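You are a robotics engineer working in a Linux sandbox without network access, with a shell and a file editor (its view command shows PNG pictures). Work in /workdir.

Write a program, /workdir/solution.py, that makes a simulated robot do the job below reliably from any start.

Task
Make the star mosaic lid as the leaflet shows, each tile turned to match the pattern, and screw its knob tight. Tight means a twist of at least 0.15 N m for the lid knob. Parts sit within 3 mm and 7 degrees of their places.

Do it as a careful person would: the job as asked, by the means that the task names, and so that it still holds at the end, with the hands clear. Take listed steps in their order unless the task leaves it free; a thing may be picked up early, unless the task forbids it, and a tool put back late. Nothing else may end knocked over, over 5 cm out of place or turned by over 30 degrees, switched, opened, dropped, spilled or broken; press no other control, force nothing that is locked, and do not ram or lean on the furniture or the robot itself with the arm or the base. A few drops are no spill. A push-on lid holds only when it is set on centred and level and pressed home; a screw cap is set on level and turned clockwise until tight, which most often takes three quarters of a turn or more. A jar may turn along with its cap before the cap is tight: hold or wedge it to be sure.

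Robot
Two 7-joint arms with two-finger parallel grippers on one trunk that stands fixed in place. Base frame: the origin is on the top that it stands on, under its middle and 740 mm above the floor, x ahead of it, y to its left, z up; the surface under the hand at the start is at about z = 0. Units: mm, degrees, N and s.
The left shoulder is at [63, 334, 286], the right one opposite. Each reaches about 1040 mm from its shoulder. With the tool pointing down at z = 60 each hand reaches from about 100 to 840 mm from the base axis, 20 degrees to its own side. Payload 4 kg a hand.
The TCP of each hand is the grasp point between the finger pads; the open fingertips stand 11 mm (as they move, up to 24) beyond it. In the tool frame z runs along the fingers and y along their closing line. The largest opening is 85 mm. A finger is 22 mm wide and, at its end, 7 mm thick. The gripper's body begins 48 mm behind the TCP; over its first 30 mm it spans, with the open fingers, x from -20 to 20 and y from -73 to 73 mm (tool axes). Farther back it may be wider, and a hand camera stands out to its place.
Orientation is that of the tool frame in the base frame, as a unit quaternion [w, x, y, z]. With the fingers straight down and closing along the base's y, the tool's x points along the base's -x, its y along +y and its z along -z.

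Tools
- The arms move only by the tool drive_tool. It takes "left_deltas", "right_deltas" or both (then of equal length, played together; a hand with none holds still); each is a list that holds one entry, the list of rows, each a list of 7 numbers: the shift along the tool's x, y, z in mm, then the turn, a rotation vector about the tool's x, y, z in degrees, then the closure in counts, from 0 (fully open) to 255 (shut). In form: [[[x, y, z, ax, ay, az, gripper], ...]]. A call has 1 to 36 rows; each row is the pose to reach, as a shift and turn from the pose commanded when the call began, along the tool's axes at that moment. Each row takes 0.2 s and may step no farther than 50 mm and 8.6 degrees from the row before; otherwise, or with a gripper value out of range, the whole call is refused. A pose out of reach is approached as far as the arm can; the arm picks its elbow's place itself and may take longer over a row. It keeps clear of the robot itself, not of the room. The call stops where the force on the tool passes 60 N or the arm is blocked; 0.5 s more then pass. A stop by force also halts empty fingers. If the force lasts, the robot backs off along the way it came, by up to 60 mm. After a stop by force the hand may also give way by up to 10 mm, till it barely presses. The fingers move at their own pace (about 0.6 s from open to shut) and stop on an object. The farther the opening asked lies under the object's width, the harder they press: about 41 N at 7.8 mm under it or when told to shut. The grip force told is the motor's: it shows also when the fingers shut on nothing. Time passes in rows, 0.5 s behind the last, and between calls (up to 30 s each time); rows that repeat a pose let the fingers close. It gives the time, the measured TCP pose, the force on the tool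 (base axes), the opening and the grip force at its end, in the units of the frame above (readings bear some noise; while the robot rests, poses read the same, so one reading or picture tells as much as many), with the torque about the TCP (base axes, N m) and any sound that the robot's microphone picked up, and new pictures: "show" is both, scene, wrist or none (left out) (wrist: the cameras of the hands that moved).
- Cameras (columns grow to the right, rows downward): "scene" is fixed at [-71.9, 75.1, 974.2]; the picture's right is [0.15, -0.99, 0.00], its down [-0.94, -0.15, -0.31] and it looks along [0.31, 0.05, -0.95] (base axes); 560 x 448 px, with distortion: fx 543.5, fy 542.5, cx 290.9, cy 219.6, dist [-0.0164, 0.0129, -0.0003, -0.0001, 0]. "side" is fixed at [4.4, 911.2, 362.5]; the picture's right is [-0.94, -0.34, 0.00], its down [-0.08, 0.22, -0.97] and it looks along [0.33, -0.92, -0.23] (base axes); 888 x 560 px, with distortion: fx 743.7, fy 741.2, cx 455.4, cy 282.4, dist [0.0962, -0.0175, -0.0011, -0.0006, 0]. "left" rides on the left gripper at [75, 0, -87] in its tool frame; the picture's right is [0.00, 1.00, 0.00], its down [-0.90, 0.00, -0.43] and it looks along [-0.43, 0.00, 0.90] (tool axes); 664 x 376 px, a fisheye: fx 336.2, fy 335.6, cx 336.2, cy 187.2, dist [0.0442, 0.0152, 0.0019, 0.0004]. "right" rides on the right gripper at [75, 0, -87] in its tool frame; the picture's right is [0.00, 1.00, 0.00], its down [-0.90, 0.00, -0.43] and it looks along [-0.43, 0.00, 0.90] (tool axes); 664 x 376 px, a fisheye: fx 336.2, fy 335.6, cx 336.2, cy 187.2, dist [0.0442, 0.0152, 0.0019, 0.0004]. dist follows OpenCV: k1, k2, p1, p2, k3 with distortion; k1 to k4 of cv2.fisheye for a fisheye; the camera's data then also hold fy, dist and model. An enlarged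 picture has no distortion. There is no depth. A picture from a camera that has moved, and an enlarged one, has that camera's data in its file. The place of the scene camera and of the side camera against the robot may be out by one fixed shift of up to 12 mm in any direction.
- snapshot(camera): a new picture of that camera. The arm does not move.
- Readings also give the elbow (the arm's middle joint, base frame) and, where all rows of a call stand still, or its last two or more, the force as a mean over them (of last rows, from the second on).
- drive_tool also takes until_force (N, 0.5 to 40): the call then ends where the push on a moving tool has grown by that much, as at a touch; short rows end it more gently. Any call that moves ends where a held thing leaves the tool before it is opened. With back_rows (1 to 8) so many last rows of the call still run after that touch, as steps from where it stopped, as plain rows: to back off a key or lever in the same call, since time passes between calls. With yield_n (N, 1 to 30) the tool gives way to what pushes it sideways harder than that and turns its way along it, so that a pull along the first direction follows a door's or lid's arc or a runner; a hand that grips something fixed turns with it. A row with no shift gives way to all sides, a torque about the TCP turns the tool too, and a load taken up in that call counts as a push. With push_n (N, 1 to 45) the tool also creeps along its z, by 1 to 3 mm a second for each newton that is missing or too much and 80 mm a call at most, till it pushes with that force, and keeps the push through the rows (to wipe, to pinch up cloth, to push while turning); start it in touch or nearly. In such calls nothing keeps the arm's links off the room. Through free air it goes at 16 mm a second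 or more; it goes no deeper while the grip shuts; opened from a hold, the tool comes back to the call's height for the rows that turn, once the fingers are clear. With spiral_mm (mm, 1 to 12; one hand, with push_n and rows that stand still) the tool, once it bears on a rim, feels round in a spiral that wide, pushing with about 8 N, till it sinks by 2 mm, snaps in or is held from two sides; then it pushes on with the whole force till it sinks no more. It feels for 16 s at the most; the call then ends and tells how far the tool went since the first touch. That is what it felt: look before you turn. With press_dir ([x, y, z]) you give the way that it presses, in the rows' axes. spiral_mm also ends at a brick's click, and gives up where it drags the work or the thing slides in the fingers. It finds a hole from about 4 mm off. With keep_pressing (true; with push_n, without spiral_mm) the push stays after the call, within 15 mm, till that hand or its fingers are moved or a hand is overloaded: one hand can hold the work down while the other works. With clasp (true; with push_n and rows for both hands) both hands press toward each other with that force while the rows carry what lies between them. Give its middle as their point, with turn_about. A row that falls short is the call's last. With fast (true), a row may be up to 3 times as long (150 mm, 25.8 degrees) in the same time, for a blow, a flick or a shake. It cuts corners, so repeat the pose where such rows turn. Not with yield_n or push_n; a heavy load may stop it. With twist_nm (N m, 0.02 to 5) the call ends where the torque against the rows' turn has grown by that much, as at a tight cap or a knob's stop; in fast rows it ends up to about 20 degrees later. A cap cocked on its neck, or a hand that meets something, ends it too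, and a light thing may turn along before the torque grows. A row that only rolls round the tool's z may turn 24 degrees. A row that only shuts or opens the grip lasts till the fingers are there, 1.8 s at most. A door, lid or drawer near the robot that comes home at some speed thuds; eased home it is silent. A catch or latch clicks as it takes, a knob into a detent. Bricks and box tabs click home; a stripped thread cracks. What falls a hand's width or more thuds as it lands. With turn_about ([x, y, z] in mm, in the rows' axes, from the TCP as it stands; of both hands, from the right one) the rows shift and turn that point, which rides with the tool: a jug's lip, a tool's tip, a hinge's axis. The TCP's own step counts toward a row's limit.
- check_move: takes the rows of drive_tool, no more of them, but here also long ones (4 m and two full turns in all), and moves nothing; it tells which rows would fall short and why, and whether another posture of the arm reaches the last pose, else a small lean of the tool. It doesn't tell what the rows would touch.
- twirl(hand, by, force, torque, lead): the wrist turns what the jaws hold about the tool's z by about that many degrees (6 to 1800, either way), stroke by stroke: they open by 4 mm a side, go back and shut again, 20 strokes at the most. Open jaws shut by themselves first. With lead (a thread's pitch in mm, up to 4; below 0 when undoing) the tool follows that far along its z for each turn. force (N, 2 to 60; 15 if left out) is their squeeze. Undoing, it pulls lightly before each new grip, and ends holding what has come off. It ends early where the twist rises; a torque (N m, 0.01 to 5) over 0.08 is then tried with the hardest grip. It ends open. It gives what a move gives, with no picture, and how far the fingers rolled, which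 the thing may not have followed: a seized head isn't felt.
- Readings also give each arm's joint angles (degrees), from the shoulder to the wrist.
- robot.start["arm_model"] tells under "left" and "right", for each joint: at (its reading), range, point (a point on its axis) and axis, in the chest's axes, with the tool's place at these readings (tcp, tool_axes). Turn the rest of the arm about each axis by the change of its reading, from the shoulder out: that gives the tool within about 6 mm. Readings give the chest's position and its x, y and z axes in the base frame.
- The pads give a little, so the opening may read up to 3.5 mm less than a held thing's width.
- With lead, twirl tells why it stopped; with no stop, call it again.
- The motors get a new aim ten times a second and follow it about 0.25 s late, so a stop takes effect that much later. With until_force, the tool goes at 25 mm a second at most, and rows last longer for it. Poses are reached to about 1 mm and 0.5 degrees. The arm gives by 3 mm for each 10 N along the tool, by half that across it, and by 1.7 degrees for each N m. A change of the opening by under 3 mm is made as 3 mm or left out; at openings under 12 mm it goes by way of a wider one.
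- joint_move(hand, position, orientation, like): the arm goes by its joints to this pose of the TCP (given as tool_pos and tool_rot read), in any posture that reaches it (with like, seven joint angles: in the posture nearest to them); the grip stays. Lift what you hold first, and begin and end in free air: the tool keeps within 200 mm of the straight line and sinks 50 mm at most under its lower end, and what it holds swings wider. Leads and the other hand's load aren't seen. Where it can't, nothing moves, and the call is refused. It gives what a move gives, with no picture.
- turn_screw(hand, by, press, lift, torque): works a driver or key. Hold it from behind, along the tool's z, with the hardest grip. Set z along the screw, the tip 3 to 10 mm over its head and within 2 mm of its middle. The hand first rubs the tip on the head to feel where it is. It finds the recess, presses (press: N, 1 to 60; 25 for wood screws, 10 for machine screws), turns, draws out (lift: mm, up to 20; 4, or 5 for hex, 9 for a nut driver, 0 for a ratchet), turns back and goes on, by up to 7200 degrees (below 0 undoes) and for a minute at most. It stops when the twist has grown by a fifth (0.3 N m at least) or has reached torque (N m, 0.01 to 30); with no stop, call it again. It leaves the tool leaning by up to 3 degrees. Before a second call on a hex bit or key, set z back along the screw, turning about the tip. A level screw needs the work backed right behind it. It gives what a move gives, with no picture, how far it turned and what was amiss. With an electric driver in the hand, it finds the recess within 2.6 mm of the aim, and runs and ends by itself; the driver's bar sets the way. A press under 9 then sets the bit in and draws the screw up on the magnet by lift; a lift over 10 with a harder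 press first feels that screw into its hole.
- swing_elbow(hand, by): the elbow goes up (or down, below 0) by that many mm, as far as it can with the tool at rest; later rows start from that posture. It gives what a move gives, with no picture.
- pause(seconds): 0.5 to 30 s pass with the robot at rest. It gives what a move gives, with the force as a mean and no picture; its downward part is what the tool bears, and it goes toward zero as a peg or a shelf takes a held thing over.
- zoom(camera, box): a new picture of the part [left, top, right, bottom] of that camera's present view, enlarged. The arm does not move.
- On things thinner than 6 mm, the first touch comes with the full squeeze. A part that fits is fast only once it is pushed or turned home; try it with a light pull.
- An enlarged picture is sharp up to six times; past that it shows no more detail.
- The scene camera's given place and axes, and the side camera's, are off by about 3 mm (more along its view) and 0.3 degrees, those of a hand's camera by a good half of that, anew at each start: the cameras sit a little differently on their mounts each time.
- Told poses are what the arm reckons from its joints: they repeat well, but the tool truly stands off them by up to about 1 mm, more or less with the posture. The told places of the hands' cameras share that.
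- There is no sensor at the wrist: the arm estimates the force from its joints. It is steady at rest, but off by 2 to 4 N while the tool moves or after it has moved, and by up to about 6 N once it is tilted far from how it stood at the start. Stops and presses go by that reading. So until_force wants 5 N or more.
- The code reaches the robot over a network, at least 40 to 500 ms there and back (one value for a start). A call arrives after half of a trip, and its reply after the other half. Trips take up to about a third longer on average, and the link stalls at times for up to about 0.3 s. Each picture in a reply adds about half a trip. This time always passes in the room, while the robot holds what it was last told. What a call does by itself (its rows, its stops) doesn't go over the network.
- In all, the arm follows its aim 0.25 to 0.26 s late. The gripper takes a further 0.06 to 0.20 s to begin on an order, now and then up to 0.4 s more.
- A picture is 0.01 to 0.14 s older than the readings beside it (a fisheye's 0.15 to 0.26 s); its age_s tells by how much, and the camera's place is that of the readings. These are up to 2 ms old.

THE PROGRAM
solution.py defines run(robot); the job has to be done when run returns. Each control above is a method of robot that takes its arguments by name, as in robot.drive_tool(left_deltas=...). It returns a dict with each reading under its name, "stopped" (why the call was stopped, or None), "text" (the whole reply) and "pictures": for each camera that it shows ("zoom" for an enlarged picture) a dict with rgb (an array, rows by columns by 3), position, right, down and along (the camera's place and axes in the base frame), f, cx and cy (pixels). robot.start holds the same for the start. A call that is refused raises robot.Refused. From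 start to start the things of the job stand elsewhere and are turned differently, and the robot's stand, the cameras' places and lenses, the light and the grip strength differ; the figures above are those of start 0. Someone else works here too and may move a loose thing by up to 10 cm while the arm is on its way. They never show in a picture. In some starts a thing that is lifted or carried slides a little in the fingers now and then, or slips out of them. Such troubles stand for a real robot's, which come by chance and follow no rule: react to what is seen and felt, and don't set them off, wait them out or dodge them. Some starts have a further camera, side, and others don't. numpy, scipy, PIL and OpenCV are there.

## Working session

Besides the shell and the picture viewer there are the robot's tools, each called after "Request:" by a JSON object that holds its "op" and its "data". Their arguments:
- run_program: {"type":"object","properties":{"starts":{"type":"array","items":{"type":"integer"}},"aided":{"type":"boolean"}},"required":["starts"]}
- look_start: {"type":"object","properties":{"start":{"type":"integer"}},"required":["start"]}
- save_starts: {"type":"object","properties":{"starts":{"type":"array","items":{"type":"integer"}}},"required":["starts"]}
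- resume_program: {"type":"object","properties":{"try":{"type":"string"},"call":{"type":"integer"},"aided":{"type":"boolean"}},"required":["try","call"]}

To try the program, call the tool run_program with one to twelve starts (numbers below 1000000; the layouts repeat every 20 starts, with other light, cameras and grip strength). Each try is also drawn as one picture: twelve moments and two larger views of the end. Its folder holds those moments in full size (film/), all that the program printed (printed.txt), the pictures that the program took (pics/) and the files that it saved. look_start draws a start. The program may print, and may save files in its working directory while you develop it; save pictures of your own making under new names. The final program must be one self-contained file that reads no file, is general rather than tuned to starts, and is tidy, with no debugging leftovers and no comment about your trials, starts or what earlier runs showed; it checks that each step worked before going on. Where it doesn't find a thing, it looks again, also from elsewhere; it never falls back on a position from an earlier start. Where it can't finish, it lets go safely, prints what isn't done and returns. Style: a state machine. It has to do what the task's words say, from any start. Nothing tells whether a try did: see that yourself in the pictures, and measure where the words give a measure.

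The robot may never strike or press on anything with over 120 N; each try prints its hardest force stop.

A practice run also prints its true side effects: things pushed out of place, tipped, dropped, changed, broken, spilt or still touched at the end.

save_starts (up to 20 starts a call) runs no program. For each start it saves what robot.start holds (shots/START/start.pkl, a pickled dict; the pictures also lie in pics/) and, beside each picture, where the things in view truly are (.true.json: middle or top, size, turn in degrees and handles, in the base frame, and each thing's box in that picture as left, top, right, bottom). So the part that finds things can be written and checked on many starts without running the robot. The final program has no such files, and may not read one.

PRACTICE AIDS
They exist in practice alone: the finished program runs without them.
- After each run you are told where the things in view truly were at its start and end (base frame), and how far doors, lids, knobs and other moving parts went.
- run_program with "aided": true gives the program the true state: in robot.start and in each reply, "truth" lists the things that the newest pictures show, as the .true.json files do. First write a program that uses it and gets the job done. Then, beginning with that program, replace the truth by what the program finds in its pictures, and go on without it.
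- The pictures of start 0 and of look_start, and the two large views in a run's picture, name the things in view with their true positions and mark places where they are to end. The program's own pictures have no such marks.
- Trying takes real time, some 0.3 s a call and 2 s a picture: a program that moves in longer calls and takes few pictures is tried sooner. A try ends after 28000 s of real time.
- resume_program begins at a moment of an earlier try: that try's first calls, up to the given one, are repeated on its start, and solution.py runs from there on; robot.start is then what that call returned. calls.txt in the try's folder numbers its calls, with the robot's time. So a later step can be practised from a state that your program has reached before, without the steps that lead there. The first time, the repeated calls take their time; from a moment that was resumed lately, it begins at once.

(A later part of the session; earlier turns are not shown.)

```bash
cd /workdir; cat src/c_vision.py src/c_vision2.py
```

```text
# ---------------------------------------------------------------- vision

# log(red / green) and log(blue / green) of the colours MAT to GREY
CHROMA = np.array([(-0.75, -0.30), (-1.20, -0.90), (1.30, -0.25), (0.15, -1.25),
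                   (-0.85, 0.90), (0.30, -0.45), (0.0, 0.0)], np.float32)
NUDGES = [twist(0.1 * way) for way in np.eye(6)]


def camera_pose(picture):
    axes = np.column_stack([picture[key] for key in ("right", "down", "along")])
    return frame(picture["position"], Rotation.from_matrix(axes).as_matrix())


def chroma(rgb):
    logs = np.log(rgb + 6.0)
    return logs[..., (0, 2)] - logs[..., 1:2]


class View:
    """A picture, its camera's pose and colour cast, and the boxes that block its sight."""

    def __init__(self, picture, pose, cast=(0.0, 0.0), blocks=()):
        self.picture, self.cast, self.blocks = picture, np.float32(cast), list(blocks)
        self.rgb = picture["rgb"].astype(np.float32)
        self.pose, self.eye = pose, pose[:3, 3]
        self._shares = None

    def project(self, points):
        return project(self.picture, self.pose, points)

    def shows(self, pixels, margin=2):
        size = np.array(self.rgb.shape[1::-1])
        return ((pixels > margin) & (pixels < size - 1 - margin)).all(-1)

    def sees(self, points, blocks=()):
        seen = self.shows(self.project(points))
        for box in [*self.blocks, *blocks]:
            seen &= ~box.hides(self.eye, points)
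        return seen

    def shares(self):
        """For each pixel, how far it is of each colour, MAT to PLAIN."""
        if self._shares is None:
            tint = chroma(cv2.GaussianBlur(self.rgb, (0, 0), 1.2)) - self.cast
            cost = np.stack([((tint - centre) ** 2).sum(-1) for centre in CHROMA], -1)
            odds = np.exp((cost.min(-1, keepdims=True) - cost) / 0.12)
            odds /= odds.sum(-1, keepdims=True)
            self._shares = np.dstack([odds, odds[..., (MAT, WOOD, GREY)].sum(-1)])
        return self._shares


def project(lens, pose, points):
    local = carry(inv(pose), points)
    flat = local[..., :2] / np.maximum(local[..., 2:], 1e-3)
    r = norm(flat, axis=-1, keepdims=True) + 1e-9
    if lens.get("model") == "fisheye":
        angle = np.arctan(r)
        flat = flat * angle / r * np.polyval([*lens["dist"][::-1], 1], angle ** 2)
    elif lens.get("model") == "radial":
        flat = flat * np.polyval([lens["dist"][1], lens["dist"][0], 1], np.minimum(r, 1.2) ** 2)
    return flat * (lens["f"], lens.get("fy", lens["f"])) + (lens["cx"], lens["cy"])


def sample(image, pixels):
    """The image's values at a two-dimensional array of pixel positions."""
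    return cv2.remap(image, pixels.astype(np.float32), None, cv2.INTER_LINEAR,
                     borderMode=cv2.BORDER_REPLICATE)


def find_edges(view, points, tangents, reach):
    """Seeks the nearest clear edge across each outline point: gives the points'
    pixels, their normals, the edges' offsets along these, and their clarity."""
    pixels = view.project(points)
    along = view.project(points + 0.2 * tangents) - pixels
    along /= norm(along, axis=1, keepdims=True) + 1e-9
    normals = np.c_[along[:, 1], -along[:, 0]]
    steps = np.arange(-reach - 2, reach + 3)
    line = pixels[:, None] + steps[:, None] * normals[:, None]
    profile = sum(sample(view.rgb, line + k * along[:, None]) for k in (-1.5, 0, 1.5)) / 3
    slope = norm(profile[:, 2:] - profile[:, :-2], axis=2)
    light = norm(profile[:, 2:] + profile[:, :-2], axis=2) / 2 + 25
    peak = (slope[:, 1:-1] >= slope[:, 2:]) & (slope[:, 1:-1] > slope[:, :-2])
    merit = np.minimum(slope / light, 0.6)[:, 1:-1] * peak * np.exp(-(steps[2:-2] / reach) ** 2)
    row, best = np.arange(len(points)), merit.argmax(1)
    a, b, c = (slope[row, best + k] for k in range(3))
    offsets = steps[best + 2] + np.clip((a - c) / 2 / np.minimum(a - 2 * b + c, -1e-6), -0.5, 0.5)
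    return pixels, normals, offsets, np.clip((merit[row, best] - 0.03) / 0.12, 0, 1)


def fit_edges(view, points, tangents, guess, spread, reach):
    """Moves an outline onto the picture's edges, which lie within reach (mm) of
    it; spread tells how far each of the pose's six values may be off.
    Gives the pose and the share of the outline that found its edge."""
    scale = view.picture["f"] / carry(inv(view.pose), guess[:3, 3])[2]
    stiffness = 1 / np.square(spread)
    pose = guess
    for span in np.geomspace(max(reach * scale, 3), 2, 6).round().astype(int):
        pixels, normals, offsets, clarity = find_edges(
            view, carry(pose, points), tangents @ pose[:3, :3].T, span)
        slopes = np.stack([((view.project(carry(pose @ nudge, points)) - pixels) * normals).sum(1)
                           for nudge in NUDGES], 1) / 0.1
        gone, step = untwist(inv(guess) @ pose), np.zeros(6)
        for _ in range(4):
            weight = clarity / (1 + ((offsets - slopes @ step) / (0.25 * span)) ** 2)
            step = np.linalg.solve(slopes.T @ (slopes * weight[:, None]) + np.diag(stiffness),
                                   slopes.T @ (weight * offsets) - stiffness * gone)
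        pose = pose @ twist(step)
    return pose, float(np.mean(clarity * (abs(offsets - slopes @ step) < max(1.0, 0.09 * scale))))


def fit_outline(view, outline, guesses, spread, reach=1.2, blocks=()):
    """Fits what the middle guess shows of an outline, from each of the guesses."""
    middle = guesses[len(guesses) // 2]
    points, tangents = outline(carry(inv(middle), view.eye))
    seen = view.sees(carry(middle, points), blocks)
    if seen.sum() < 30:
        return [(middle, 0.0)]
    return [fit_edges(view, points[seen], tangents[seen], guess, spread, reach) for guess in guesses]


def colour_match(view, colours, about, poses, blocks=()):
    """How well the picture's colours fit a thing at each of the poses about a
    guess, 0 to 1. Grey, as of a highlight or a deep shadow, fits any colour."""
    colours = colours[view.sees(carry(about, colours[:, :3]), blocks)]
    if len(colours) < 8:
        return np.zeros(len(poses))
    pixels = view.project(np.stack([carry(pose, colours[:, :3]) for pose in poses]))
    pixels = np.clip(pixels.round().astype(int), 0, np.array(view.rgb.shape[1::-1]) - 1)
    found = sum(view.shares()[pixels[..., 1], pixels[..., 0], c] for c in (colours[:, 3].astype(int), GREY))
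    return np.minimum(found, 1) @ colours[:, 4] / colours[:, 4].sum()


def search(view, colours, symmetry, z, centre, half, least, step=1.0):
    """Finds a thing that stands at the height z within half (x, y) of the centre
    by its colours. Gives (match, pose) of each find, the best first."""
    radius = int(norm(colours[:, :2], axis=1).max() / step) + 2
    xs, ys = (c + step * np.arange(-int(h / step) - radius, int(h / step) + radius + 1)
              for c, h in zip(centre, half))
    top = z + np.average(colours[:, 2], weights=colours[:, 4])
    grid = np.dstack([*np.meshgrid(xs, ys, indexing="ij"), np.full((len(xs), len(ys)), top)])
    pixels = view.project(grid)
    seen = view.sees(grid.reshape(-1, 3)).reshape(grid.shape[:2]).astype(np.float32)
    used = np.unique(colours[:, 3].astype(int))
    maps = {c: cv2.GaussianBlur(sample(view.shares()[..., c], pixels) * seen, (0, 0), 0.7) for c in used}
    turns = np.arange(0, symmetry or 1, np.degrees(3.0 / radius))
    matches = []
    for yaw in turns:
        cells = (carry(level(0, 0, 0, yaw), colours[:, :3])[:, :2] / step).round().astype(int) + radius
        kernel = np.zeros((PLAIN + 1, 2 * radius + 1, 2 * radius + 1), np.float32)
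        np.add.at(kernel, (colours[:, 3].astype(int), *cells.T), colours[:, 4])
        parts = [(cv2.matchTemplate(maps[c], kernel[c], cv2.TM_CCORR), kernel[c].sum()) for c in used]
        matches.append(np.prod([np.maximum(found / weight, 0.01) ** weight for found, weight in parts], 0))
    best, which = np.max(matches, 0), np.argmax(matches, 0)
    peaks = (best >= least) & (best >= cv2.dilate(best, np.ones((int(24 / step) | 1,) * 2)))
    finds = [(float(best[i, j]), level(xs[i + radius], ys[j + radius], z, turns[which[i, j]]))
             for i, j in zip(*np.nonzero(peaks))]
    return sorted(finds, key=lambda find: -find[0])


def fit_part(view, kind, guesses, spread, blocks=(), favour=lambda pose: 0):
    """Fits a part from each guess. Gives the best pose, and how well its outline
    and its colours fit the picture."""
    spread = np.array(spread, float)
    if not kind.symmetry:
        spread[5] = 0.01
    own = kind.colours[~np.isin(kind.colours[:, 3], (PLAIN, MAT))]
    poses, edges = zip(*fit_outline(view, kind.outline, guesses, spread, blocks=blocks))
    colours = colour_match(view, own, guesses[len(guesses) // 2], poses, blocks)
    return max(zip(poses, edges, colours), key=lambda fit: favour(fit[0]) + fit[1] + fit[2])


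def around(pose, xs=(0,), ys=(0,), zs=(0,), yaws=(0,)):
    return [pose @ level(x, y, z, yaw) for x in xs for y in ys for z in zs for yaw in yaws]


def polish(view, kind, pose):
    """Sharpens a find of search: first by its colours, then by its outline."""
    span = np.arange(-2, 2.1, 0.5)
    turns = np.arange(-3, 3.1) * 35 / kind.half[0] ** 1.15 if kind.symmetry else (0,)
    poses = around(pose, span, span, yaws=turns)
    match = colour_match(view, kind.colours, pose, poses)
    best = np.argsort(match)[-12:]
    pose = pose @ twist(np.mean([untwist(inv(pose) @ poses[i]) for i in best], 0))
    return fit_part(view, kind, around(pose, (-1, 0, 1), (-1, 0, 1)), (2, 2, 1, 0.1, 0.1, 3))


def fit_held(view, kind, tool, hold):
    """The pose of a held part, which may have slid or turned between the pads.
    The hold stands unless the picture clearly shows another."""
    held = tool @ hold
    middle = kind.middle(hold)
    sight = middle - carry(inv(tool), view.eye)
    along, across = sight / norm(sight), np.cross((0, 1, 0), sight) / norm(sight)
    guesses = [tool @ twist((*(middle + a * along + b * across), 0, pitch, 0)) @ shifted(hold, -middle)
               for a, b, pitch in product((-3, 0, 3), np.arange(-3, 4) * 1.6, (-6, 0, 6))]
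    spread = (2, 1, 2, 0.01, 4, 1) if abs(hold[1, 1]) > 0.7 else (1, 2, 2, 4, 0.01, 1)
    if not kind.symmetry:
        spread = (2, 2, 2, 2, 2, 2)
    pose, edges, _ = fit_part(view, kind, guesses, spread)
    slide = untwist(inv(held) @ pose)
    return pose if edges > 0.45 and (norm(slide[:3]) > 1.5 or norm(slide[3:]) > 2.5) else held


# ---------------------------------------------------------------- fallen parts

class Scene:
    """The things that are known to stand on the mat, given as (body, pose),
    and the leaflet, which leans back behind it."""
    ORIGIN, SIZE = np.array([-100, -700]), (900, 1400)

    def __init__(self, things, lid):
        self.mat = Box(lid, MAT_LOW, MAT_HIGH)
        self.points, self.paint = join((carry(pose, body.skin), body.paint) for body, pose in things)
        behind = np.maximum(self.ORIGIN[0] + np.arange(self.SIZE[0]) - lid[0, 3] - MAT_HIGH[0] - 15, 0)
        tops = np.repeat(np.float32(lid[2, 3] - BLANK_THICKNESS + 1.4 * behind[:, None]), self.SIZE[1], 1)
        np.maximum.at(tops, self.cells(self.points), self.points[:, 2])
        self.tops = {0: cv2.morphologyEx(tops, cv2.MORPH_CLOSE, np.ones((3, 3)))}

    def cells(self, points):
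        cells = np.clip((points[..., :2] - self.ORIGIN).round().astype(int), 0, np.array(self.SIZE) - 1)
        return cells[..., 0], cells[..., 1]

    def clearance(self, points, margin=0):
        """How high the points are over the things, these made wider all round by the margin."""
        if margin not in self.tops:
            disc = cv2.getStructuringElement(cv2.MORPH_ELLIPSE, (2 * abs(margin) + 1,) * 2)
            self.tops[margin] = (cv2.dilate if margin > 0 else cv2.erode)(self.tops[0], disc)
        return points[..., 2] - self.tops[margin][self.cells(points)]

    def expect(self, view):
        """For each pixel, how far off the known things are, and how much better than
        theirs each colour fits what it shows."""
        shape = view.rgb.shape[:2]
        pixels, distances = view.project(self.points), norm(self.points - view.eye, axis=1)
        order = np.argsort(-distances)
        order = order[view.shows(pixels[order])]
        depth, paint = np.full(shape, 1e4, np.float32), np.full(shape, MAT)
        spots = pixels[order, None].astype(int) + np.array([(0, 0), (0, 1), (1, 0), (1, 1)])
        depth[spots[..., 1], spots[..., 0]] = distances[order, None]
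        paint[spots[..., 1], spots[..., 0]] = self.paint[order, None]
        allowed = cv2.dilate(np.uint8(paint[..., None] == np.arange(GREY)), np.ones((3, 3)))
        shares, doubt = view.shares()[..., :GREY], view.shares()[..., GREY, None] + 0.15
        known = (shares * allowed).sum(-1, keepdims=True)
        return cv2.dilate(depth, np.ones((3, 3))), np.log((shares + doubt) / (known + doubt))


class Hunt:
    """Seeks a part that may lie any way up, in several views of a known scene."""
    ROUNDS = ((240, 150, 5), (120, 200, 4), (60, 300, 3), (24, 500, 2), (8, 900, 1), (3, 2000, 0.5))

    def __init__(self, kind, scene, views):
        self.kind, self.scene = kind, scene
        self.sights = [(view, *scene.expect(view)) for view in views]
        self.skin = kind.skin - (0, 0, kind.height / 2)
        self.random = np.random.default_rng(1)

    def gains(self, points, paint):
        """For each view: what colours at these points would explain, and the ways to the eye."""
        for view, depth, gain in self.sights:
            pixels = view.project(points)
            shown = view.shows(pixels)
            u, v = np.moveaxis((pixels * shown[..., None]).round().astype(int), -1, 0)
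            sight = view.eye - points
            distance = norm(sight, axis=-1)
            yield gain[v, u, paint] * (shown & (distance < depth[v, u] + 3)), sight / distance[..., None]

    def place(self, middles, turns, count):
        return np.einsum("nij,pj->npi", turns.as_matrix(), self.skin[:count]) + middles[:, None]

    def score(self, middles, turns, count):
        """How much the part would explain in each of these poses; it must
        rest on the scene, and not in it."""
        points = self.place(middles, turns, count)
        normals = np.einsum("nij,pj->npi", turns.as_matrix(), self.kind.normals[:count])
        explained = sum((gain * np.maximum((normals * sight).sum(-1), 0)).mean(1)
                        for gain, sight in self.gains(points, self.kind.paint[:count]))
        sunk = np.maximum(-1 - self.scene.clearance(points, -2), 0).mean(1)
        afloat = np.maximum(self.scene.clearance(points, 2).min(1) - 2, 0)
        return 4 * explained / len(self.sights) - 0.5 * sunk - 0.02 * afloat - self.scene.mat.distance(middles)

    def scatter(self, centre, half, count):
        """Random poses at rest, most of them where the views show something unknown."""
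        spots = np.c_[centre + self.random.uniform(-1, 1, (20000, 2)) * half, np.zeros(20000)]
        spots[:, 2] = 10 - self.scene.clearance(spots, -2)
        news = np.mean([np.max([gain for gain, _ in self.gains(spots, colour)], 0, initial=0)
                        for colour in np.unique(self.kind.paint)], 0)
        odds = (news ** 3 + 1e-3) / (1 + self.scene.mat.distance(spots) ** 2)
        middles = spots[self.random.choice(len(spots), count, p=odds / odds.sum())]
        middles[:, :2] += self.random.normal(0, 4, (count, 2))
        faces = self.random.choice([0, 0, 0, 90, 270, 180], count)
        sides = self.random.choice([0, 180] if self.kind is BAR else [0, 90, 180, 270], count)
        leans = self.random.normal(0, 1, (count, 3)) * self.random.choice([0, 18], (count, 1))
        turns = Rotation.from_rotvec(leans, degrees=True) * Rotation.from_euler(
            "zxz", np.c_[sides, faces, self.random.uniform(0, 360, count)], degrees=True)
        middles[:, 2] -= self.scene.clearance(self.place(middles, turns, 120), -2).min(1)
        return middles, turns

    def best(self, centre, half):
        """The part's likeliest pose within half (x, y) of the centre, and its score."""
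        middles, turns = self.scatter(centre, half, 12000)
        scores = self.score(middles, turns, 120)
        for keep, count, reach in self.ROUNDS:
            top = np.argsort(-scores)[:keep]
            middles, turns = middles[top], turns[top]
            for _ in range(5):
                middles, turns, scores = self.climb(middles, turns, count, reach)
        top = scores.argmax()
        return frame(middles[top], turns[top].as_matrix()) @ level(0, 0, -self.kind.height / 2), scores[top]

    def climb(self, middles, turns, count, reach, brood=12):
        """Replaces each pose by the best of some near it, about reach (mm) off."""
        parents = np.repeat(np.arange(len(middles)), brood)
        steps = self.random.normal(0, reach, (len(parents), 6)) * (self.random.random((len(parents), 6)) < 0.5)
        steps[::brood] = 0
        hx, hy = self.kind.half
        spins = steps[:, 3:] / (hy + 5, hx, hx)
        if isinstance(self.kind, Tile):
            spins[1::brood] = np.outer(self.random.integers(1, 4, len(middles)), (0, 0, np.pi / 2))
        middles, turns = middles[parents] + 0.7 * steps[:, :3], turns[parents] * Rotation.from_rotvec(spins)
        scores = self.score(middles, turns, count)
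        best = scores.reshape(-1, brood).argmax(1) + np.arange(0, len(parents), brood)
        return middles[best], turns[best], scores[best]
```

```bash
cd /workdir; cat src/d_hand.py src/d_rescue.py
```

```text
# ---------------------------------------------------------------- the hands

OPEN = 85.0
SHOULDER = (60.0, 330.0)
FLYING_Z = 175.0
ZOOM_BOX = [170, 10, 500, 340]
TOUCH_FORCE = 9.0


class Slipped(Exception):
    """The held part has left the fingers."""


class Obstructed(Exception):
    """A move that was meant to be free was stopped."""


def tip_length(width):
    """How far the fingertips stand beyond the TCP at this opening."""
    return np.interp(width, (0, 25, 32.5, 38.4, 45.1, 58.5, 72.5, 85.1),
                     (23.9, 23.8, 23.3, 22.6, 21.6, 19.1, 15.4, 10.7))


def finger_boxes(pose, width):
    return [Box(pose, (-11.5, near, -14), (11.5, near + 7.5, tip_length(width)))
            for near in (width / 2, -width / 2 - 7.5)]


def gripper_skin(width, opening):
    """Points on the fingers as they shut from the opening to the width, and on
    their links, the gripper's body, the camera and the wrist."""
    near, far, links, tip = width / 2 + 1.5, opening / 2 + 7.5, opening / 2 + 32, tip_length(width)
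    blocks = [((-11, near, -14), (11, far, tip), 2.5), ((-11, -far, -14), (11, -near, tip), 2.5),
              ((-18, -links, -48), (18, links, -10), 8), ((-40, -60, -110), (40, 60, -48), 15),
              ((40, -25, -115), (100, 25, -70), 10), ((-48, -48, -280), (48, 48, -110), 30)]
    return np.concatenate([block_skin(*block)[0] for block in blocks])


class Hand:
    """One arm with its gripper and its camera."""

    def __init__(self, robot, side):
        self.robot, self.side = robot, side
        self.sign = 1 if side == "left" else -1
        self.lid = None         # the lid's pose as this arm reckons it
        self.closure = 0
        self.holds = None       # the width of what the fingers hold
        self.hold = None        # and its pose in the tool's frame
        self.pose = np.eye(4)
        self.note(robot.start)
        self.mount = inv(self.pose) @ camera_pose(robot.start["pictures"][side])
        self.cast = np.zeros(2)

    def note(self, reply):
        before = self.pose[:3, 3]
        w, x, y, z = reply[f"{self.side}_tool_rot"]
        self.pose = frame(reply[f"{self.side}_tool_pos"], Rotation.from_quat((x, y, z, w)).as_matrix())
        self.width = reply[f"{self.side}_gripper_width"]
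        self.wrist = reply[f"{self.side}_joint angles"][6]
        if self.holds and self.width < self.holds - 5:
            self.holds = None
            back = before - self.pose[:3, 3]
            raise Slipped((self.pose @ self.hold)[:3, 3] + back * 55 / max(norm(back), 55))
        return reply

    def drive(self, way, step=45.0, turn=8.4, rests=0, **options):
        """Shifts and turns the tool along its own axes, by step mm and turn degrees a row
        at most, and stays for some more rows. Gives why it was stopped, or None."""
        count = min(int(max(norm(way[:3]) / step, norm(way[3:]) / turn)) + 1, 36 - rests)
        rows = [[*map(float, np.multiply(way, min(k / count, 1))), self.closure]
                for k in range(1, count + rests + 1)]
        return self.note(self.robot.drive_tool(**{f"{self.side}_deltas": [rows]}, **options))["stopped"]

    def way_to(self, target):
        return untwist(inv(self.pose) @ target)

    def shift(self, by, step=15.0, **options):
        return self.drive(self.way_to(shifted(self.pose, by)), step, **options)

    def from_shoulder(self, pose):
        """The level way from the shoulder to the wrist, as if this were the left arm."""
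        return carry(pose, (0, 0, -280))[:2] * (1, self.sign) - SHOULDER

    def posture(self, pose):
        """Rough joint angles at this pose, with the elbow up and a little outward."""
        ahead, outward = self.from_shoulder(pose)
        bearing = np.degrees(np.arctan2(-outward, ahead))
        return [bearing - 20, 32, -30, 105, 22, 48, wrap(160 - self.sign * yaw_of(pose) - bearing)]

    def ease(self, pose):
        """How far a low pose of the tool lies within the arm's reach."""
        distance = norm(self.from_shoulder(pose))
        return min(distance - 225, 712 - distance)

    def crowding(self, pose):
        """How much too near the camera is to the foot of the other arm."""
        return max(165 - norm(carry(pose, (100, 0, -90))[:2] * (1, -self.sign) - SHOULDER), 0)

    def turn_between(self, start, wrist, target):
        """The turn about the vertical from one pose to another that the wrist
        has room for, and about where the wrist then stands."""
        turns = wrap(yaw_of(target) - yaw_of(start)) + np.array([0, -360, 360])
        wrists = wrist - 0.85 * (self.sign * turns + self.posture(target)[0] - self.posture(start)[0])
        best = np.argmin(np.maximum(abs(wrists), 155))
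        return turns[best], wrists[best]

    def is_near(self, target, distance, angle):
        way = self.way_to(target)
        return norm(way[:3]) < distance and norm(way[3:]) < angle

    def move(self, target, step=45.0):
        """Goes straight to the target through free air, or else by way of fly."""
        turn, _ = self.turn_between(self.pose, self.wrist, target)
        halfway = frame((self.pose[:3, 3] + target[:3, 3]) / 2, (level(0, 0, 0, turn / 2) @ self.pose)[:3, :3])
        for pose in (halfway, target) if abs(turn) > 150 else (target,):
            stopped = self.drive(self.way_to(pose), step)
            if stopped:
                raise Obstructed(stopped)
        if not self.is_near(target, 5, 3):
            self.fly(target)

    def rise(self, z, step=15.0):
        if self.pose[2, 3] < z - 1:
            self.shift((0, 0, z - self.pose[2, 3]), step)

    def swing(self, target):
        """Goes to the target by the joints, into a fresh posture. Tells whether the arm found a way."""
        x, y, z, w = Rotation.from_matrix(target[:3, :3]).as_quat().tolist()
        try:
            self.note(self.robot.joint_move(hand=self.side, position=target[:3, 3].tolist(), orientation=[w, x, y, z],
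                                            like=np.clip(self.posture(target), -170, 170).tolist()))
        except self.robot.Refused:
            return False
        return self.is_near(target, 10, 5)

    def fly(self, target, height=FLYING_Z):
        """Swings high over the target, if need be by way of open space, and goes down to it."""
        self.rise(height, 45.0)
        over = shifted(target, (0, 0, max(0, height - target[2, 3])))
        detours = [upright(420, (self.pose[1, 3] + target[1, 3]) / 2, z, yaw_of(target) + turn)
                   for z, turn in ((300, 0), (360, 90), (330, -90))]
        if self.swing(over) or any(self.swing(detour) and self.swing(over) for detour in detours):
            if not self.is_near(target, 3, 2):
                self.drive(self.way_to(target), 30.0)
        if not self.is_near(target, 5, 3):
            raise Obstructed(f"the {self.side} hand does not get to its aim")

    def go(self, target):
        (self.move if self.is_near(target, 90, 50) else self.fly)(target)

    def align(self, target, tolerance=0.35, tries=4):
        """Works off the small error that a move leaves."""
        for _ in range(tries):
            way = self.way_to(target)
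            if max(norm(way[:2]), abs(way[2]) / 1.7, norm(way[3:5]) / 2, abs(way[5])) < tolerance:
                break
            self.drive(0.8 * way, 2.0, rests=1)

    def feel(self, by, step=1.0, force=TOUCH_FORCE):
        """Shifts the tool slowly until it is there or meets something."""
        return self.shift(by, step, until_force=force)

    def open_to(self, width):
        self.holds = None
        closure = int(np.clip(round(255 * (1 - width / OPEN)), 0, 255))
        if closure != self.closure or abs(self.width - width) > 3:
            self.closure = closure
            self.drive(np.zeros(6), rests=1)

    def take(self, pick, part, width, approach):
        """Comes along the tool's z to the pick and grips the part there.
        Tells whether the fingers hold a thing of that width."""
        self.go(pick @ level(0, 0, -approach))
        if self.feel(pick[:3, 3] - self.pose[:3, 3], 3.0):
            return False
        self.align(pick, 0.45, 2)
        self.open_to(0)
        if -3.5 < self.width - width < 1.5:
            self.holds, self.hold = width, shifted(inv(pick) @ part, self.way_to(pick)[:3] * (1, 0, 1))
        return bool(self.holds)

    def slide(self, touch, by, force):
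        """Presses the shut fingers down on a thing, with their tips about at the
        pose touch, and drags it by a motion that is given in the base frame."""
        clear = self.lid[2, 3] + STUD_HEIGHT + 32
        pick = touch @ level(0, 0, -tip_length(0))
        above = shifted(pick, (0, 0, max(clear - pick[2, 3], 15)))
        self.go(shifted(above, (0, 0, 10)))
        self.open_to(0)
        self.align(above, 0.8, 3)
        if self.feel(pick[:3, 3] - above[:3, 3] - (0, 0, 8), 2.0, 6.0):
            self.drive(self.way_to(by @ self.pose), 1.5, 3.0, rests=3, push_n=force)
        self.rise(above[2, 3])

    def let_go(self, room, back=0.0):
        """Opens the fingers by some room, and draws them back along the tool's z."""
        self.open_to(self.width + room)
        if back:
            self.drive(np.array([0, 0, -back, 0, 0, 0]), 15.0)

    def blocks(self):
        half = self.width / 2
        return [*finger_boxes(self.pose, self.width),
                Box(self.pose, (-20, half, -48), (20, 75, -10)),
                Box(self.pose, (-20, -75, -48), (20, -half, -10)),
                Box(self.pose, (-38, -75, -80), (38, 75, -48))]

    def look(self, wide=False):
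        self.note(self.robot.pause(seconds=0.6))
        if wide:
            picture = self.robot.snapshot(camera=self.side)["pictures"][self.side]
        else:
            picture = self.robot.zoom(camera=self.side, box=ZOOM_BOX)["pictures"]["zoom"]
        return View(picture, self.pose @ self.mount, self.cast, self.blocks())

    def park(self, height=FLYING_Z):
        self.fly(upright(400, self.sign * 520, 290, self.sign * 90), height)


# ---------------------------------------------------------------- grips on fallen parts

LEANS = np.arange(-30, 51, 5)       # the tool's tilts that keep it off the mat; above 0 the camera goes up
BAR_END = 49.0                      # where on a bar the fingers clear its peg


def lean(angle):
    return twist((0, 0, 0, 0, angle, 0))


def uprightness(kind, pose):
    return abs(pose[2, 2]) if kind is COLLAR else pose[2, 2]


def best_lean(kind, hold):
    """The tool's tilt at which the held part is best set down, and how near to
    upright the part then is. A bar is laid flat."""
    poses = [upright(0, 0, 0) @ lean(angle) @ hold for angle in LEANS]
    merits = [-abs(pose[2, 0]) if kind is BAR else uprightness(kind, pose) for pose in poses]
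    best = np.argmax(merits)
    return LEANS[best], merits[best]


def is_held_upright(hold):
    """Whether a bar that is held so can be put in its place."""
    return hold[2, 2] < -0.96 and abs(hold[0, 3]) < 20


def is_held_by_end(hold):
    """Whether a bar that is held so can be handed over."""
    return abs(hold[1, 2]) > 0.96 and abs(hold[0, 0]) > 0.96 and hold[0, 3] < 6 - BAR_END


def squeeze(kind, hold):
    """The width that the fingers meet on a part that lies so between them, and
    the smaller of the two areas that they press on."""
    x, y, z = carry(hold, kind.skin).T
    near = (abs(x) < 13.5) & (z < tip_length(kind.width))
    if not near.any():
        return 0.0, 0
    padded = y[near & (abs(x) < 11)]
    return np.ptp(y[near]), min((padded > y[near].max() - 0.7).sum(), (padded < y[near].min() + 0.7).sum())


def grip_frames(kind, part):
    """Ways to point the tool at the middle of a part, from about above."""
    if kind is BAR:
        lines = [(0, 1, 0), (0, -1, 0), (0, 0, 1), (0, 0, -1)]
    else:
        lines = circle((0, 0, 0), 1, 4 if kind.symmetry else 24, -45, 315)[0]
    for line in lines:
        y = part[:3, :3] @ line
        other = part[:3, 0 if kind is BAR else 2]
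        z = min((other, -other, np.cross(y, other), np.cross(other, y)), key=lambda axis: axis[2])
        for angle in (0, -15, 15, -30, 30):
            pose = frame(kind.middle(part), np.column_stack([np.cross(y, z), y, z])) @ lean(angle)
            if pose[2, 2] < -0.75:
                yield pose


def plan_rescue(kind, part, scene):
    """The grips that are free on a part that lies any way up, the most useful
    first, as (tool pose, width, opening)."""
    options, skins = [], {}
    for centred in grip_frames(kind, part):
        offsets = (0, -16, 16, BAR_END) if kind is BAR else (0, -6, 6, -12, 12) if kind.symmetry else (0, -5, 5)
        for along, depth in product(offsets, np.arange(-14, 9, 1.5)):
            pick = centred @ level(along, 0, depth - tip_length(kind.width))
            hold = inv(pick) @ part
            width, area = squeeze(kind, hold)
            width = round(width)
            if area < 25 or width > max(kind.width, kind.height) + 1:
                continue
            if kind is BAR:
                use = 3 * is_held_upright(hold) + 2 * is_held_by_end(hold) - abs(hold[2, 0])
            else:
                use = 1.5 * best_lean(kind, hold)[1] - abs(along) / 40
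            for room, margin, safety in ((14, 3, 0.8), (12, 1, 0.4), (7, 0, 0)):
                if (width, room) not in skins:
                    skins[width, room] = gripper_skin(width, width + room)
                way = np.r_[skins[width, room], skins[width, room] - (0, 0, 15)]
                if scene.clearance(carry(pick, way), margin).min() > 1.2:
                    merit = use + safety + min(area, 160) / 130 - pick[2, 2] * 1.5
                    options.append((merit, pick, width, width + room))
                    break
    return [option[1:] for option in sorted(options, key=lambda option: -option[0])]


def plan_escape(kind, part, scene):
    """A level shift through free room after which a hemmed-in part can be gripped."""
    skin = carry(part, kind.skin[:600])
    sunk = min(scene.clearance(skin, -2).min(), 0)
    ways = circle((0, 0, 0), 1, 8, -22.5, 337.5)[0]
    for distance in (10, 20, 35, 50):
        ways = [way for way in ways if not scene.mat.distance(skin + distance * way).any()
                and all(scene.clearance(skin + d * way, -2).min() > sunk - 2 for d in range(0, distance + 1, 5))]
        for way in ways:
            if plan_rescue(kind, shifted(part, distance * way), scene):
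                return distance * way
    return None
```

```bash
cd /workdir; sed -n 1,330p src/e_job.py
```

```text
# ---------------------------------------------------------------- the plan

CARRY_HEIGHT = STUD_HEIGHT + 7
LOOK_HEIGHT = 75.0
OFFER = (70.0, 115.0, 115.0)    # where a bar is handed over
KNOB_TWIST, KNOB_LEAD, THREAD_LENGTH = 0.25, 1.0, 4.0
ANY_WAY, ACROSS_Y, ACROSS_X = (0, 90, 180, 270), (0, 180), (90, 270)


@dataclass(eq=False)
class Slot:
    """A part's place in the lid's frame, and how the part gets there."""
    name: str
    kind: Kind
    pose: np.ndarray
    yaws: tuple         # the tool's yaws that leave room for the fingers
    depth: float        # how far the fingertips reach down the part
    path: list          # its offsets from its place on the way in; at the last it is let go
    floor: float = 0.0  # the height of what lies under the fingertips there
    push: float = TOUCH_FORCE

    @property
    def gap(self):
        """How far from its place the part is left, for later parts to push it home."""
        return np.r_[np.minimum(self.path[-1][:2], 0), 0]

    @property
    def rest(self):
        return shifted(self.pose, self.gap)

    def admits(self, pose, aside, high=2.5, turn=5.0):
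        """Whether a part with this pose in the lid's frame is about between where it is left and its place."""
        way = self.kind.middle(pose) - self.kind.middle(self.pose)
        return (norm((way - np.clip(way, self.gap, 0))[:2]) < aside and abs(way[2]) < high
                and abs(self.turn_from(pose)) < turn and uprightness(self.kind, pose) > np.cos(np.radians(turn)))

    def turn_from(self, pose):
        return wrap(yaw_of(self.pose) - yaw_of(pose), self.kind.symmetry or 1e-6)


def make_plan():
    """The leaflet's steps. The first two bars are fences that guide the tiles;
    the point tiles first leave room for the corner tiles, and each later part
    pushes those before it home."""
    def bar(name, yaw, dx, dy):
        pose = level(0, 0, 0, yaw) @ level(BAR_OUT, BAR_ALONG, 0, 90)
        return Slot(f"{name} bar", BAR, pose, ACROSS_Y if yaw % 180 else ACROSS_X, 8.0,
                    [(dx, dy, 10), (0, 0, 10), (0, 0, 0)], push=15.0)

    def point(name, yaw, path):
        return Slot(f"{name} point tile", POINT, level(0, 0, 0, yaw) @ level(TILE_PITCH, 0, 0),
                    ACROSS_X if yaw % 180 else ACROSS_Y, 7.0, path)

    def corner(name, yaw, yaws, floor, path):
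        return Slot(f"{name} corner tile", CORNER, level(0, 0, 0, yaw) @ level(TILE_PITCH, TILE_PITCH, 0),
                    yaws, 3.2, path, floor)

    return [
        bar("far", 0, 0, 0),
        bar("left", 90, -2, 0),
        Slot("centre tile", CENTRE, level(0, 0, 0), ANY_WAY, 7.0, [(0, 0, 35), (0, 0, 20), (0, 0, 0)]),
        point("far", 0, [(-1.5, -2.8, 17), (0.9, -2.8, 17), (0.9, -2.8, 0)]),
        point("left", 90, [(-2.8, -1.5, 17), (-2.8, 0.9, 17), (-2.8, 0.9, 0)]),
        point("right", 270, [(-0.8, -3, 3), (-0.8, -0.7, 3), (-0.8, -0.7, 0)]),
        point("near", 180, [(-3, -0.8, 3), (-0.7, -0.8, 3), (-0.7, -0.8, 0)]),
        corner("far left", 0, ANY_WAY, BAR.height, [(-2, -2, 15), (-1.1, -1.1, 15)]),
        corner("far right", 270, ACROSS_Y, CORNER.height,
               [(-1.5, -6, 17), (0.6, -6, 17), (0.6, -6, 4), (0.4, 0, 4)]),
        corner("near left", 90, ACROSS_X, CORNER.height,
               [(-6, -1.5, 17), (-6, 0.6, 17), (-6, 0.6, 4), (0, 0.4, 4)]),
        corner("near right", 180, ANY_WAY, CORNER.height, [(-4.5, -4.5, 4), (0, 0, 4)]),
        bar("right", 270, 0, -5),
        bar("near", 180, -5, -2.5),
        Slot("collar", COLLAR, level(0, 0, CENTRE.height), ANY_WAY, 7.0, [(0, 0, 21), (0, 0, 10), (0, 0, 0)]),
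        Slot("knob", KNOB, level(0, 0, CENTRE.height + COLLAR.height), ANY_WAY, 15.5,
             [(0, 0, 11), (0, 0, THREAD_LENGTH)]),
    ]


# ---------------------------------------------------------------- the job

class GiveUp(Exception):
    pass


class Job:
    """The state machine: each state is a method that gives the next one."""

    def __init__(self, robot):
        self.robot = robot
        self.left, self.right = Hand(robot, "left"), Hand(robot, "right")
        self.hand = self.right
        self.todo, self.done = make_plan(), []
        self.sightings = {kind: [] for kind in KINDS}
        self.racks = None
        self.tries = Counter()
        self.part = None    # the pose of the loose part that is taken next
        self.spot = None    # where a lost part is looked for
        self.tight = False

    @property
    def slot(self):
        return self.todo[0]

    @property
    def other(self):
        return self.left if self.hand is self.right else self.right

    def run(self):
        state = self.find_blank
        while state:
            try:
                state = state()
            except Slipped as slip:
                self.spot, state = slip.args[0], self.recover
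            except (Obstructed, self.robot.Refused) as trouble:
                print(f"Backing off: {trouble}")
                state = self.back_off
            except GiveUp as reason:
                print(f"Giving up: {reason}")
                state = None
        self.finish()

    def count(self, what, most):
        key = what, self.slot.name if self.todo else "lid"
        self.tries[key] += 1
        if self.tries[key] > most:
            raise GiveUp("{} failed for the {}".format(*key))
        return self.tries[key]

    def use(self, hand):
        if hand is not self.hand:
            self.hand.park(260 if hand.holds else FLYING_Z)
            self.hand = hand
        return hand

    def hand_for(self, point):
        """The hand on the point's side, unless that is too close to its shoulder."""
        near, far = sorted((self.left, self.right), key=lambda hand: -hand.sign * point[1] - 150 * (hand is self.hand))
        return near if near.ease(upright(*point)) > min(20, far.ease(upright(*point))) else far

    # ------------------------------------------------------------ the blank

    def find_blank(self):
        self.count("finding the blank", 3)
        self.hand = self.right
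        for hand in (self.left, self.right):
            hand.shift((330 - hand.pose[0, 3], 0, 300 - hand.pose[2, 3]), 45.0)
            hand.park()
        picture = self.robot.snapshot(camera="scene")["pictures"]["scene"]
        scene = View(picture, camera_pose(picture))
        finds = search(scene, BLANK_COLOURS, 90, LID_Z_GUESS, (400, 0), (280, 350), 0.5, step=2.5)
        places = [pose[:2, 3] for _, pose in finds[:2]] + [(300, y) for y in (0, 150, -150)]
        for x, y in places:
            self.right.fly(upright(x, y, LID_Z_GUESS + 2 * LOOK_HEIGHT))
            finds = search(self.right.look(wide=True), BLANK_COLOURS, 90, LID_Z_GUESS, (x, y), (120, 150), 0.6, 1.5)
            if finds:
                pose = finds[0][1]
                guess = level(*pose[:3, 3], wrap(yaw_of(pose), 90))
                if self.calibrate(self.right, guess) and self.calibrate(self.use(self.left), self.right.lid):
                    return self.survey
                self.use(self.right)
        return self.find_blank

    def calibrate(self, hand, lid):
        """Looks at the blank from three sides and touches it. That gives the
        blank's pose, and the error of the camera's mount and of its colours."""
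        sights = []
        for yaw in hand.sign * np.array([180, 90, 0]):
            hand.fly(lid @ upright(0, 0, LOOK_HEIGHT, yaw))
            view = hand.look()
            seen, edges = max(fit_outline(view, blank_outline, around(lid, (-4, 0, 4), (-4, 0, 4)),
                                          (5, 5, 3, 1, 1, 3), reach=3), key=lambda fit: fit[1])
            if edges < 0.5:
                return False
            sights.append((view.pose, inv(seen) @ view.pose))
        wood = sample(view.rgb, view.project(carry(seen, rectangle(35, 35, 0, 2)[0]))[None])
        hand.cast = np.median(chroma(wood[0]), 0) - BLANK_CHROMA

        hand.move(lid @ upright(-32, 0, LOOK_HEIGHT))
        hand.open_to(0)
        hand.feel((0, 0, 32 - LOOK_HEIGHT), 4.0)
        hand.feel((0, 0, -20), force=6.0)
        height = hand.pose[2, 3] - tip_length(0)
        hand.rise(height + LOOK_HEIGHT)
        hand.open_to(OPEN)
        if abs(height - seen[2, 3]) > 6:
            return False

        def misfit(x):
            pose, error = lid @ twist(x[:6]), twist(x[6:])
            gaps = [untwist(inv(pose) @ told @ error @ inv(camera)) for told, camera in sights]
            return np.r_[(np.array(gaps) / (0.2, 0.2, 0.2, 0.1, 0.1, 0.1)).ravel(), (pose[2, 3] - height) / 0.05,
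                         pose[2, :2] / 0.0005, x[6:] / (2, 2, 2, 0.3, 0.3, 0.3)]

        x = least_squares(misfit, np.zeros(12)).x
        hand.lid, hand.mount = lid @ twist(x[:6]), hand.mount @ twist(x[6:])
        return True

    def lid_outline(self, eye):
        """What shows of the blank and of the bars that stand in it."""
        boxes = self.placed_boxes(np.eye(4))
        curves = [(*blank_outline(eye), boxes)]
        for slot in self.done:
            if slot.kind is BAR:
                points, tangents = (column[::3] for column in BAR.outline(carry(inv(slot.pose), eye)))
                curves.append((carry(slot.pose, points), tangents @ slot.pose[:3, :3].T,
                               self.placed_boxes(np.eye(4), slot)))
        shown = [~np.any([np.zeros(len(points), bool)] + [box.hides(eye, points) for box in others], 0)
                 for points, _, others in curves]
        return join((points[seen], tangents[seen]) for (points, tangents, _), seen in zip(curves, shown))

    def follow_lid(self, view, blocks):
        """The blank has some play in its nest."""
        play = (1, 1, 0.002, 0.002, 0.002, 1)
        (pose, edges), = fit_outline(view, self.lid_outline, [self.hand.lid], play, blocks=blocks)
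        if edges > 0.4:
            self.hand.lid = pose

    def placed_boxes(self, lid, but=None):
        return [slot.kind.box(lid @ slot.pose, 1.5 if but is None else 0) for slot in self.done if slot is not but]

    def mat_z(self):
        return self.hand.lid[2, 3] - BLANK_THICKNESS

    def scene(self, but=None):
        """All that is known to stand on the mat, apart from the part in work and loose ones of the kind named."""
        lid = self.hand.lid
        things = [(NESTED_BLANK, lid), *((RACK, pose) for pose in self.racks),
                  *((slot.kind, lid @ slot.rest) for slot in self.done)]
        for kind in KINDS:
            if kind is not but:
                others = sum(slot.kind is kind for slot in self.todo[1:])
                things += [(kind, pose) for pose in self.sightings[kind][:others]]
        return Scene(things, lid)

    # ------------------------------------------------------------ loose parts

    def is_on_lid(self, pose):
        return abs(carry(inv(self.hand.lid), pose[:3, 3]))[:2].max() < 70

    def survey(self):
        """Sweeps the mat with both hand cameras and notes what lies there. If
        the next part is not found upright, it is sought lying any way up."""
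        attempt = self.count("looking", 7)
        stations = [(self.left, 90, 200), (self.left, -35, 200), (self.right, -35, 0), (self.right, 90, 0),
                    (self.right, 90, -200), (self.right, -35, -200)]
        finds, views = {slot.kind: [] for slot in self.todo}, []
        for hand, x, y in stations if self.hand is self.left else stations[::-1]:
            self.use(hand).fly(hand.lid @ upright(x, y, 140))
            hand.open_to(OPEN)
            views.append(hand.look(wide=True))
            for kind in finds:
                finds[kind] += search(views[-1], kind.colours, kind.symmetry, self.mat_z() + kind.rest,
                                      hand.pose[:2, 3] + (20, 0), (110, 150), 0.42, 1.5)
        for kind, found in finds.items():
            kept = self.sightings[kind] = []
            for _, pose in sorted(found, key=lambda find: -find[0]):
                if not self.is_on_lid(pose) and all(kind.box(other).distance(pose[:3, 3]) > 10 for other in kept):
                    kept.append(pose)
            del kept[sum(slot.kind is kind for slot in self.todo):]
        if self.racks is None:
            self.racks = list(self.sightings[BAR])
        kind = self.slot.kind
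        if self.sightings[kind] and attempt % 3:
            return self.seek
        scene, hunts = self.scene(but=kind), []
        for y in (-200, 0, 200):
            centre = carry(self.hand.lid, (30, y, 0))[:2]
            near = sorted(views, key=lambda view: norm(view.eye[:2] - centre))[:4]
            hunts.append(Hunt(kind, scene, near).best(centre, (150, 120)))
        pose, score = max(hunts, key=lambda hunt: hunt[1])
        self.spot = kind.middle(pose)
        self.forget(self.spot)
        return self.locate if score > 0.3 else self.survey

    def forget(self, point):
        kind = self.slot.kind
        self.sightings[kind] = [pose for pose in self.sightings[kind] if kind.box(pose).distance(point) > 8]

    def choose_grip(self, part, scene=None):
        """The tool's pose on an upright part that suits both its places, or
        None if the scene leaves no room for the fingers."""
        hand, slot, kind = self.hand, self.slot, self.slot.kind
        reach = kind.height - slot.depth + tip_length(kind.width)
        gripper = gripper_skin(kind.width, kind.width + 16)
        options = []
        for yaw, turn in product(slot.yaws, range(0, 360, kind.symmetry or 15)):
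            grip = upright(0, 0, reach, yaw - yaw_of(slot.pose))
            turned = part @ level(0, 0, 0, turn)
            pick = turned @ grip
            at_pick = hand.posture(pick)[6]
            swing, at_lid = hand.turn_between(pick, at_pick, hand.lid @ slot.pose @ grip)
            camera = carry(pick, (100, 0, 0))
            cost = (10 * max(abs(at_pick), abs(at_lid), 110) + abs(swing)
                    + 50 * max(abs(carry(inv(hand.lid), camera)[0]) - 185, 0)
                    + 100 * (hand.crowding(pick) + max(130 - norm(camera - self.other.pose[:3, 3]), 0)))
            if scene is None or scene.clearance(carry(pick, gripper), 1).min() > 0.5:
                options.append((cost, pick, turned))
        return min(options, key=lambda option: option[0])[1:] if options else None

    def seek(self):
        """Takes a close look where a part of the next kind was seen."""
        kind = self.slot.kind
        if not self.sightings[kind]:
            return self.survey
        self.count("seeking", 25)
        sighting = self.sightings[kind].pop(0)
        hand = self.hand if self.other.holds else self.use(self.hand_for(sighting[:3, 3]))
        pick, _ = self.choose_grip(sighting)
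        above = frame(sighting[:3, 3] + (0, 0, LOOK_HEIGHT + BLANK_THICKNESS), pick[:3, :3])
        hand.fly(above, 300) if self.other.holds else hand.go(above)
        hand.open_to(kind.width + 16)
        view = hand.look()
        finds = search(view, kind.colours, kind.symmetry, sighting[2, 3], sighting[:2, 3], (45, 45), 0.42)
        finds = [pose for _, pose in finds if not self.is_on_lid(pose)]
        for pose in sorted(finds, key=lambda pose: norm(pose[:3, 3] - sighting[:3, 3]))[:2]:
            pose, edges, colours = polish(view, kind, pose)
            if edges > 0.55 and colours > 0.75 and abs(pose[2, 3] - sighting[2, 3]) < 3:
                self.part = level(*pose[:2, 3], sighting[2, 3], yaw_of(pose))
                self.forget(kind.middle(self.part))
                if norm(pose[:2, 3] - hand.pose[:2, 3]) < 12:
                    return self.grasp
                self.sightings[kind].insert(0, self.part)
                return self.seek
        return self.hand_over if self.other.holds else self.survey

    def grasp(self):
        """Takes an upright part, from the mat, its rack or the other hand."""
        hand, kind = self.hand, self.slot.kind
```

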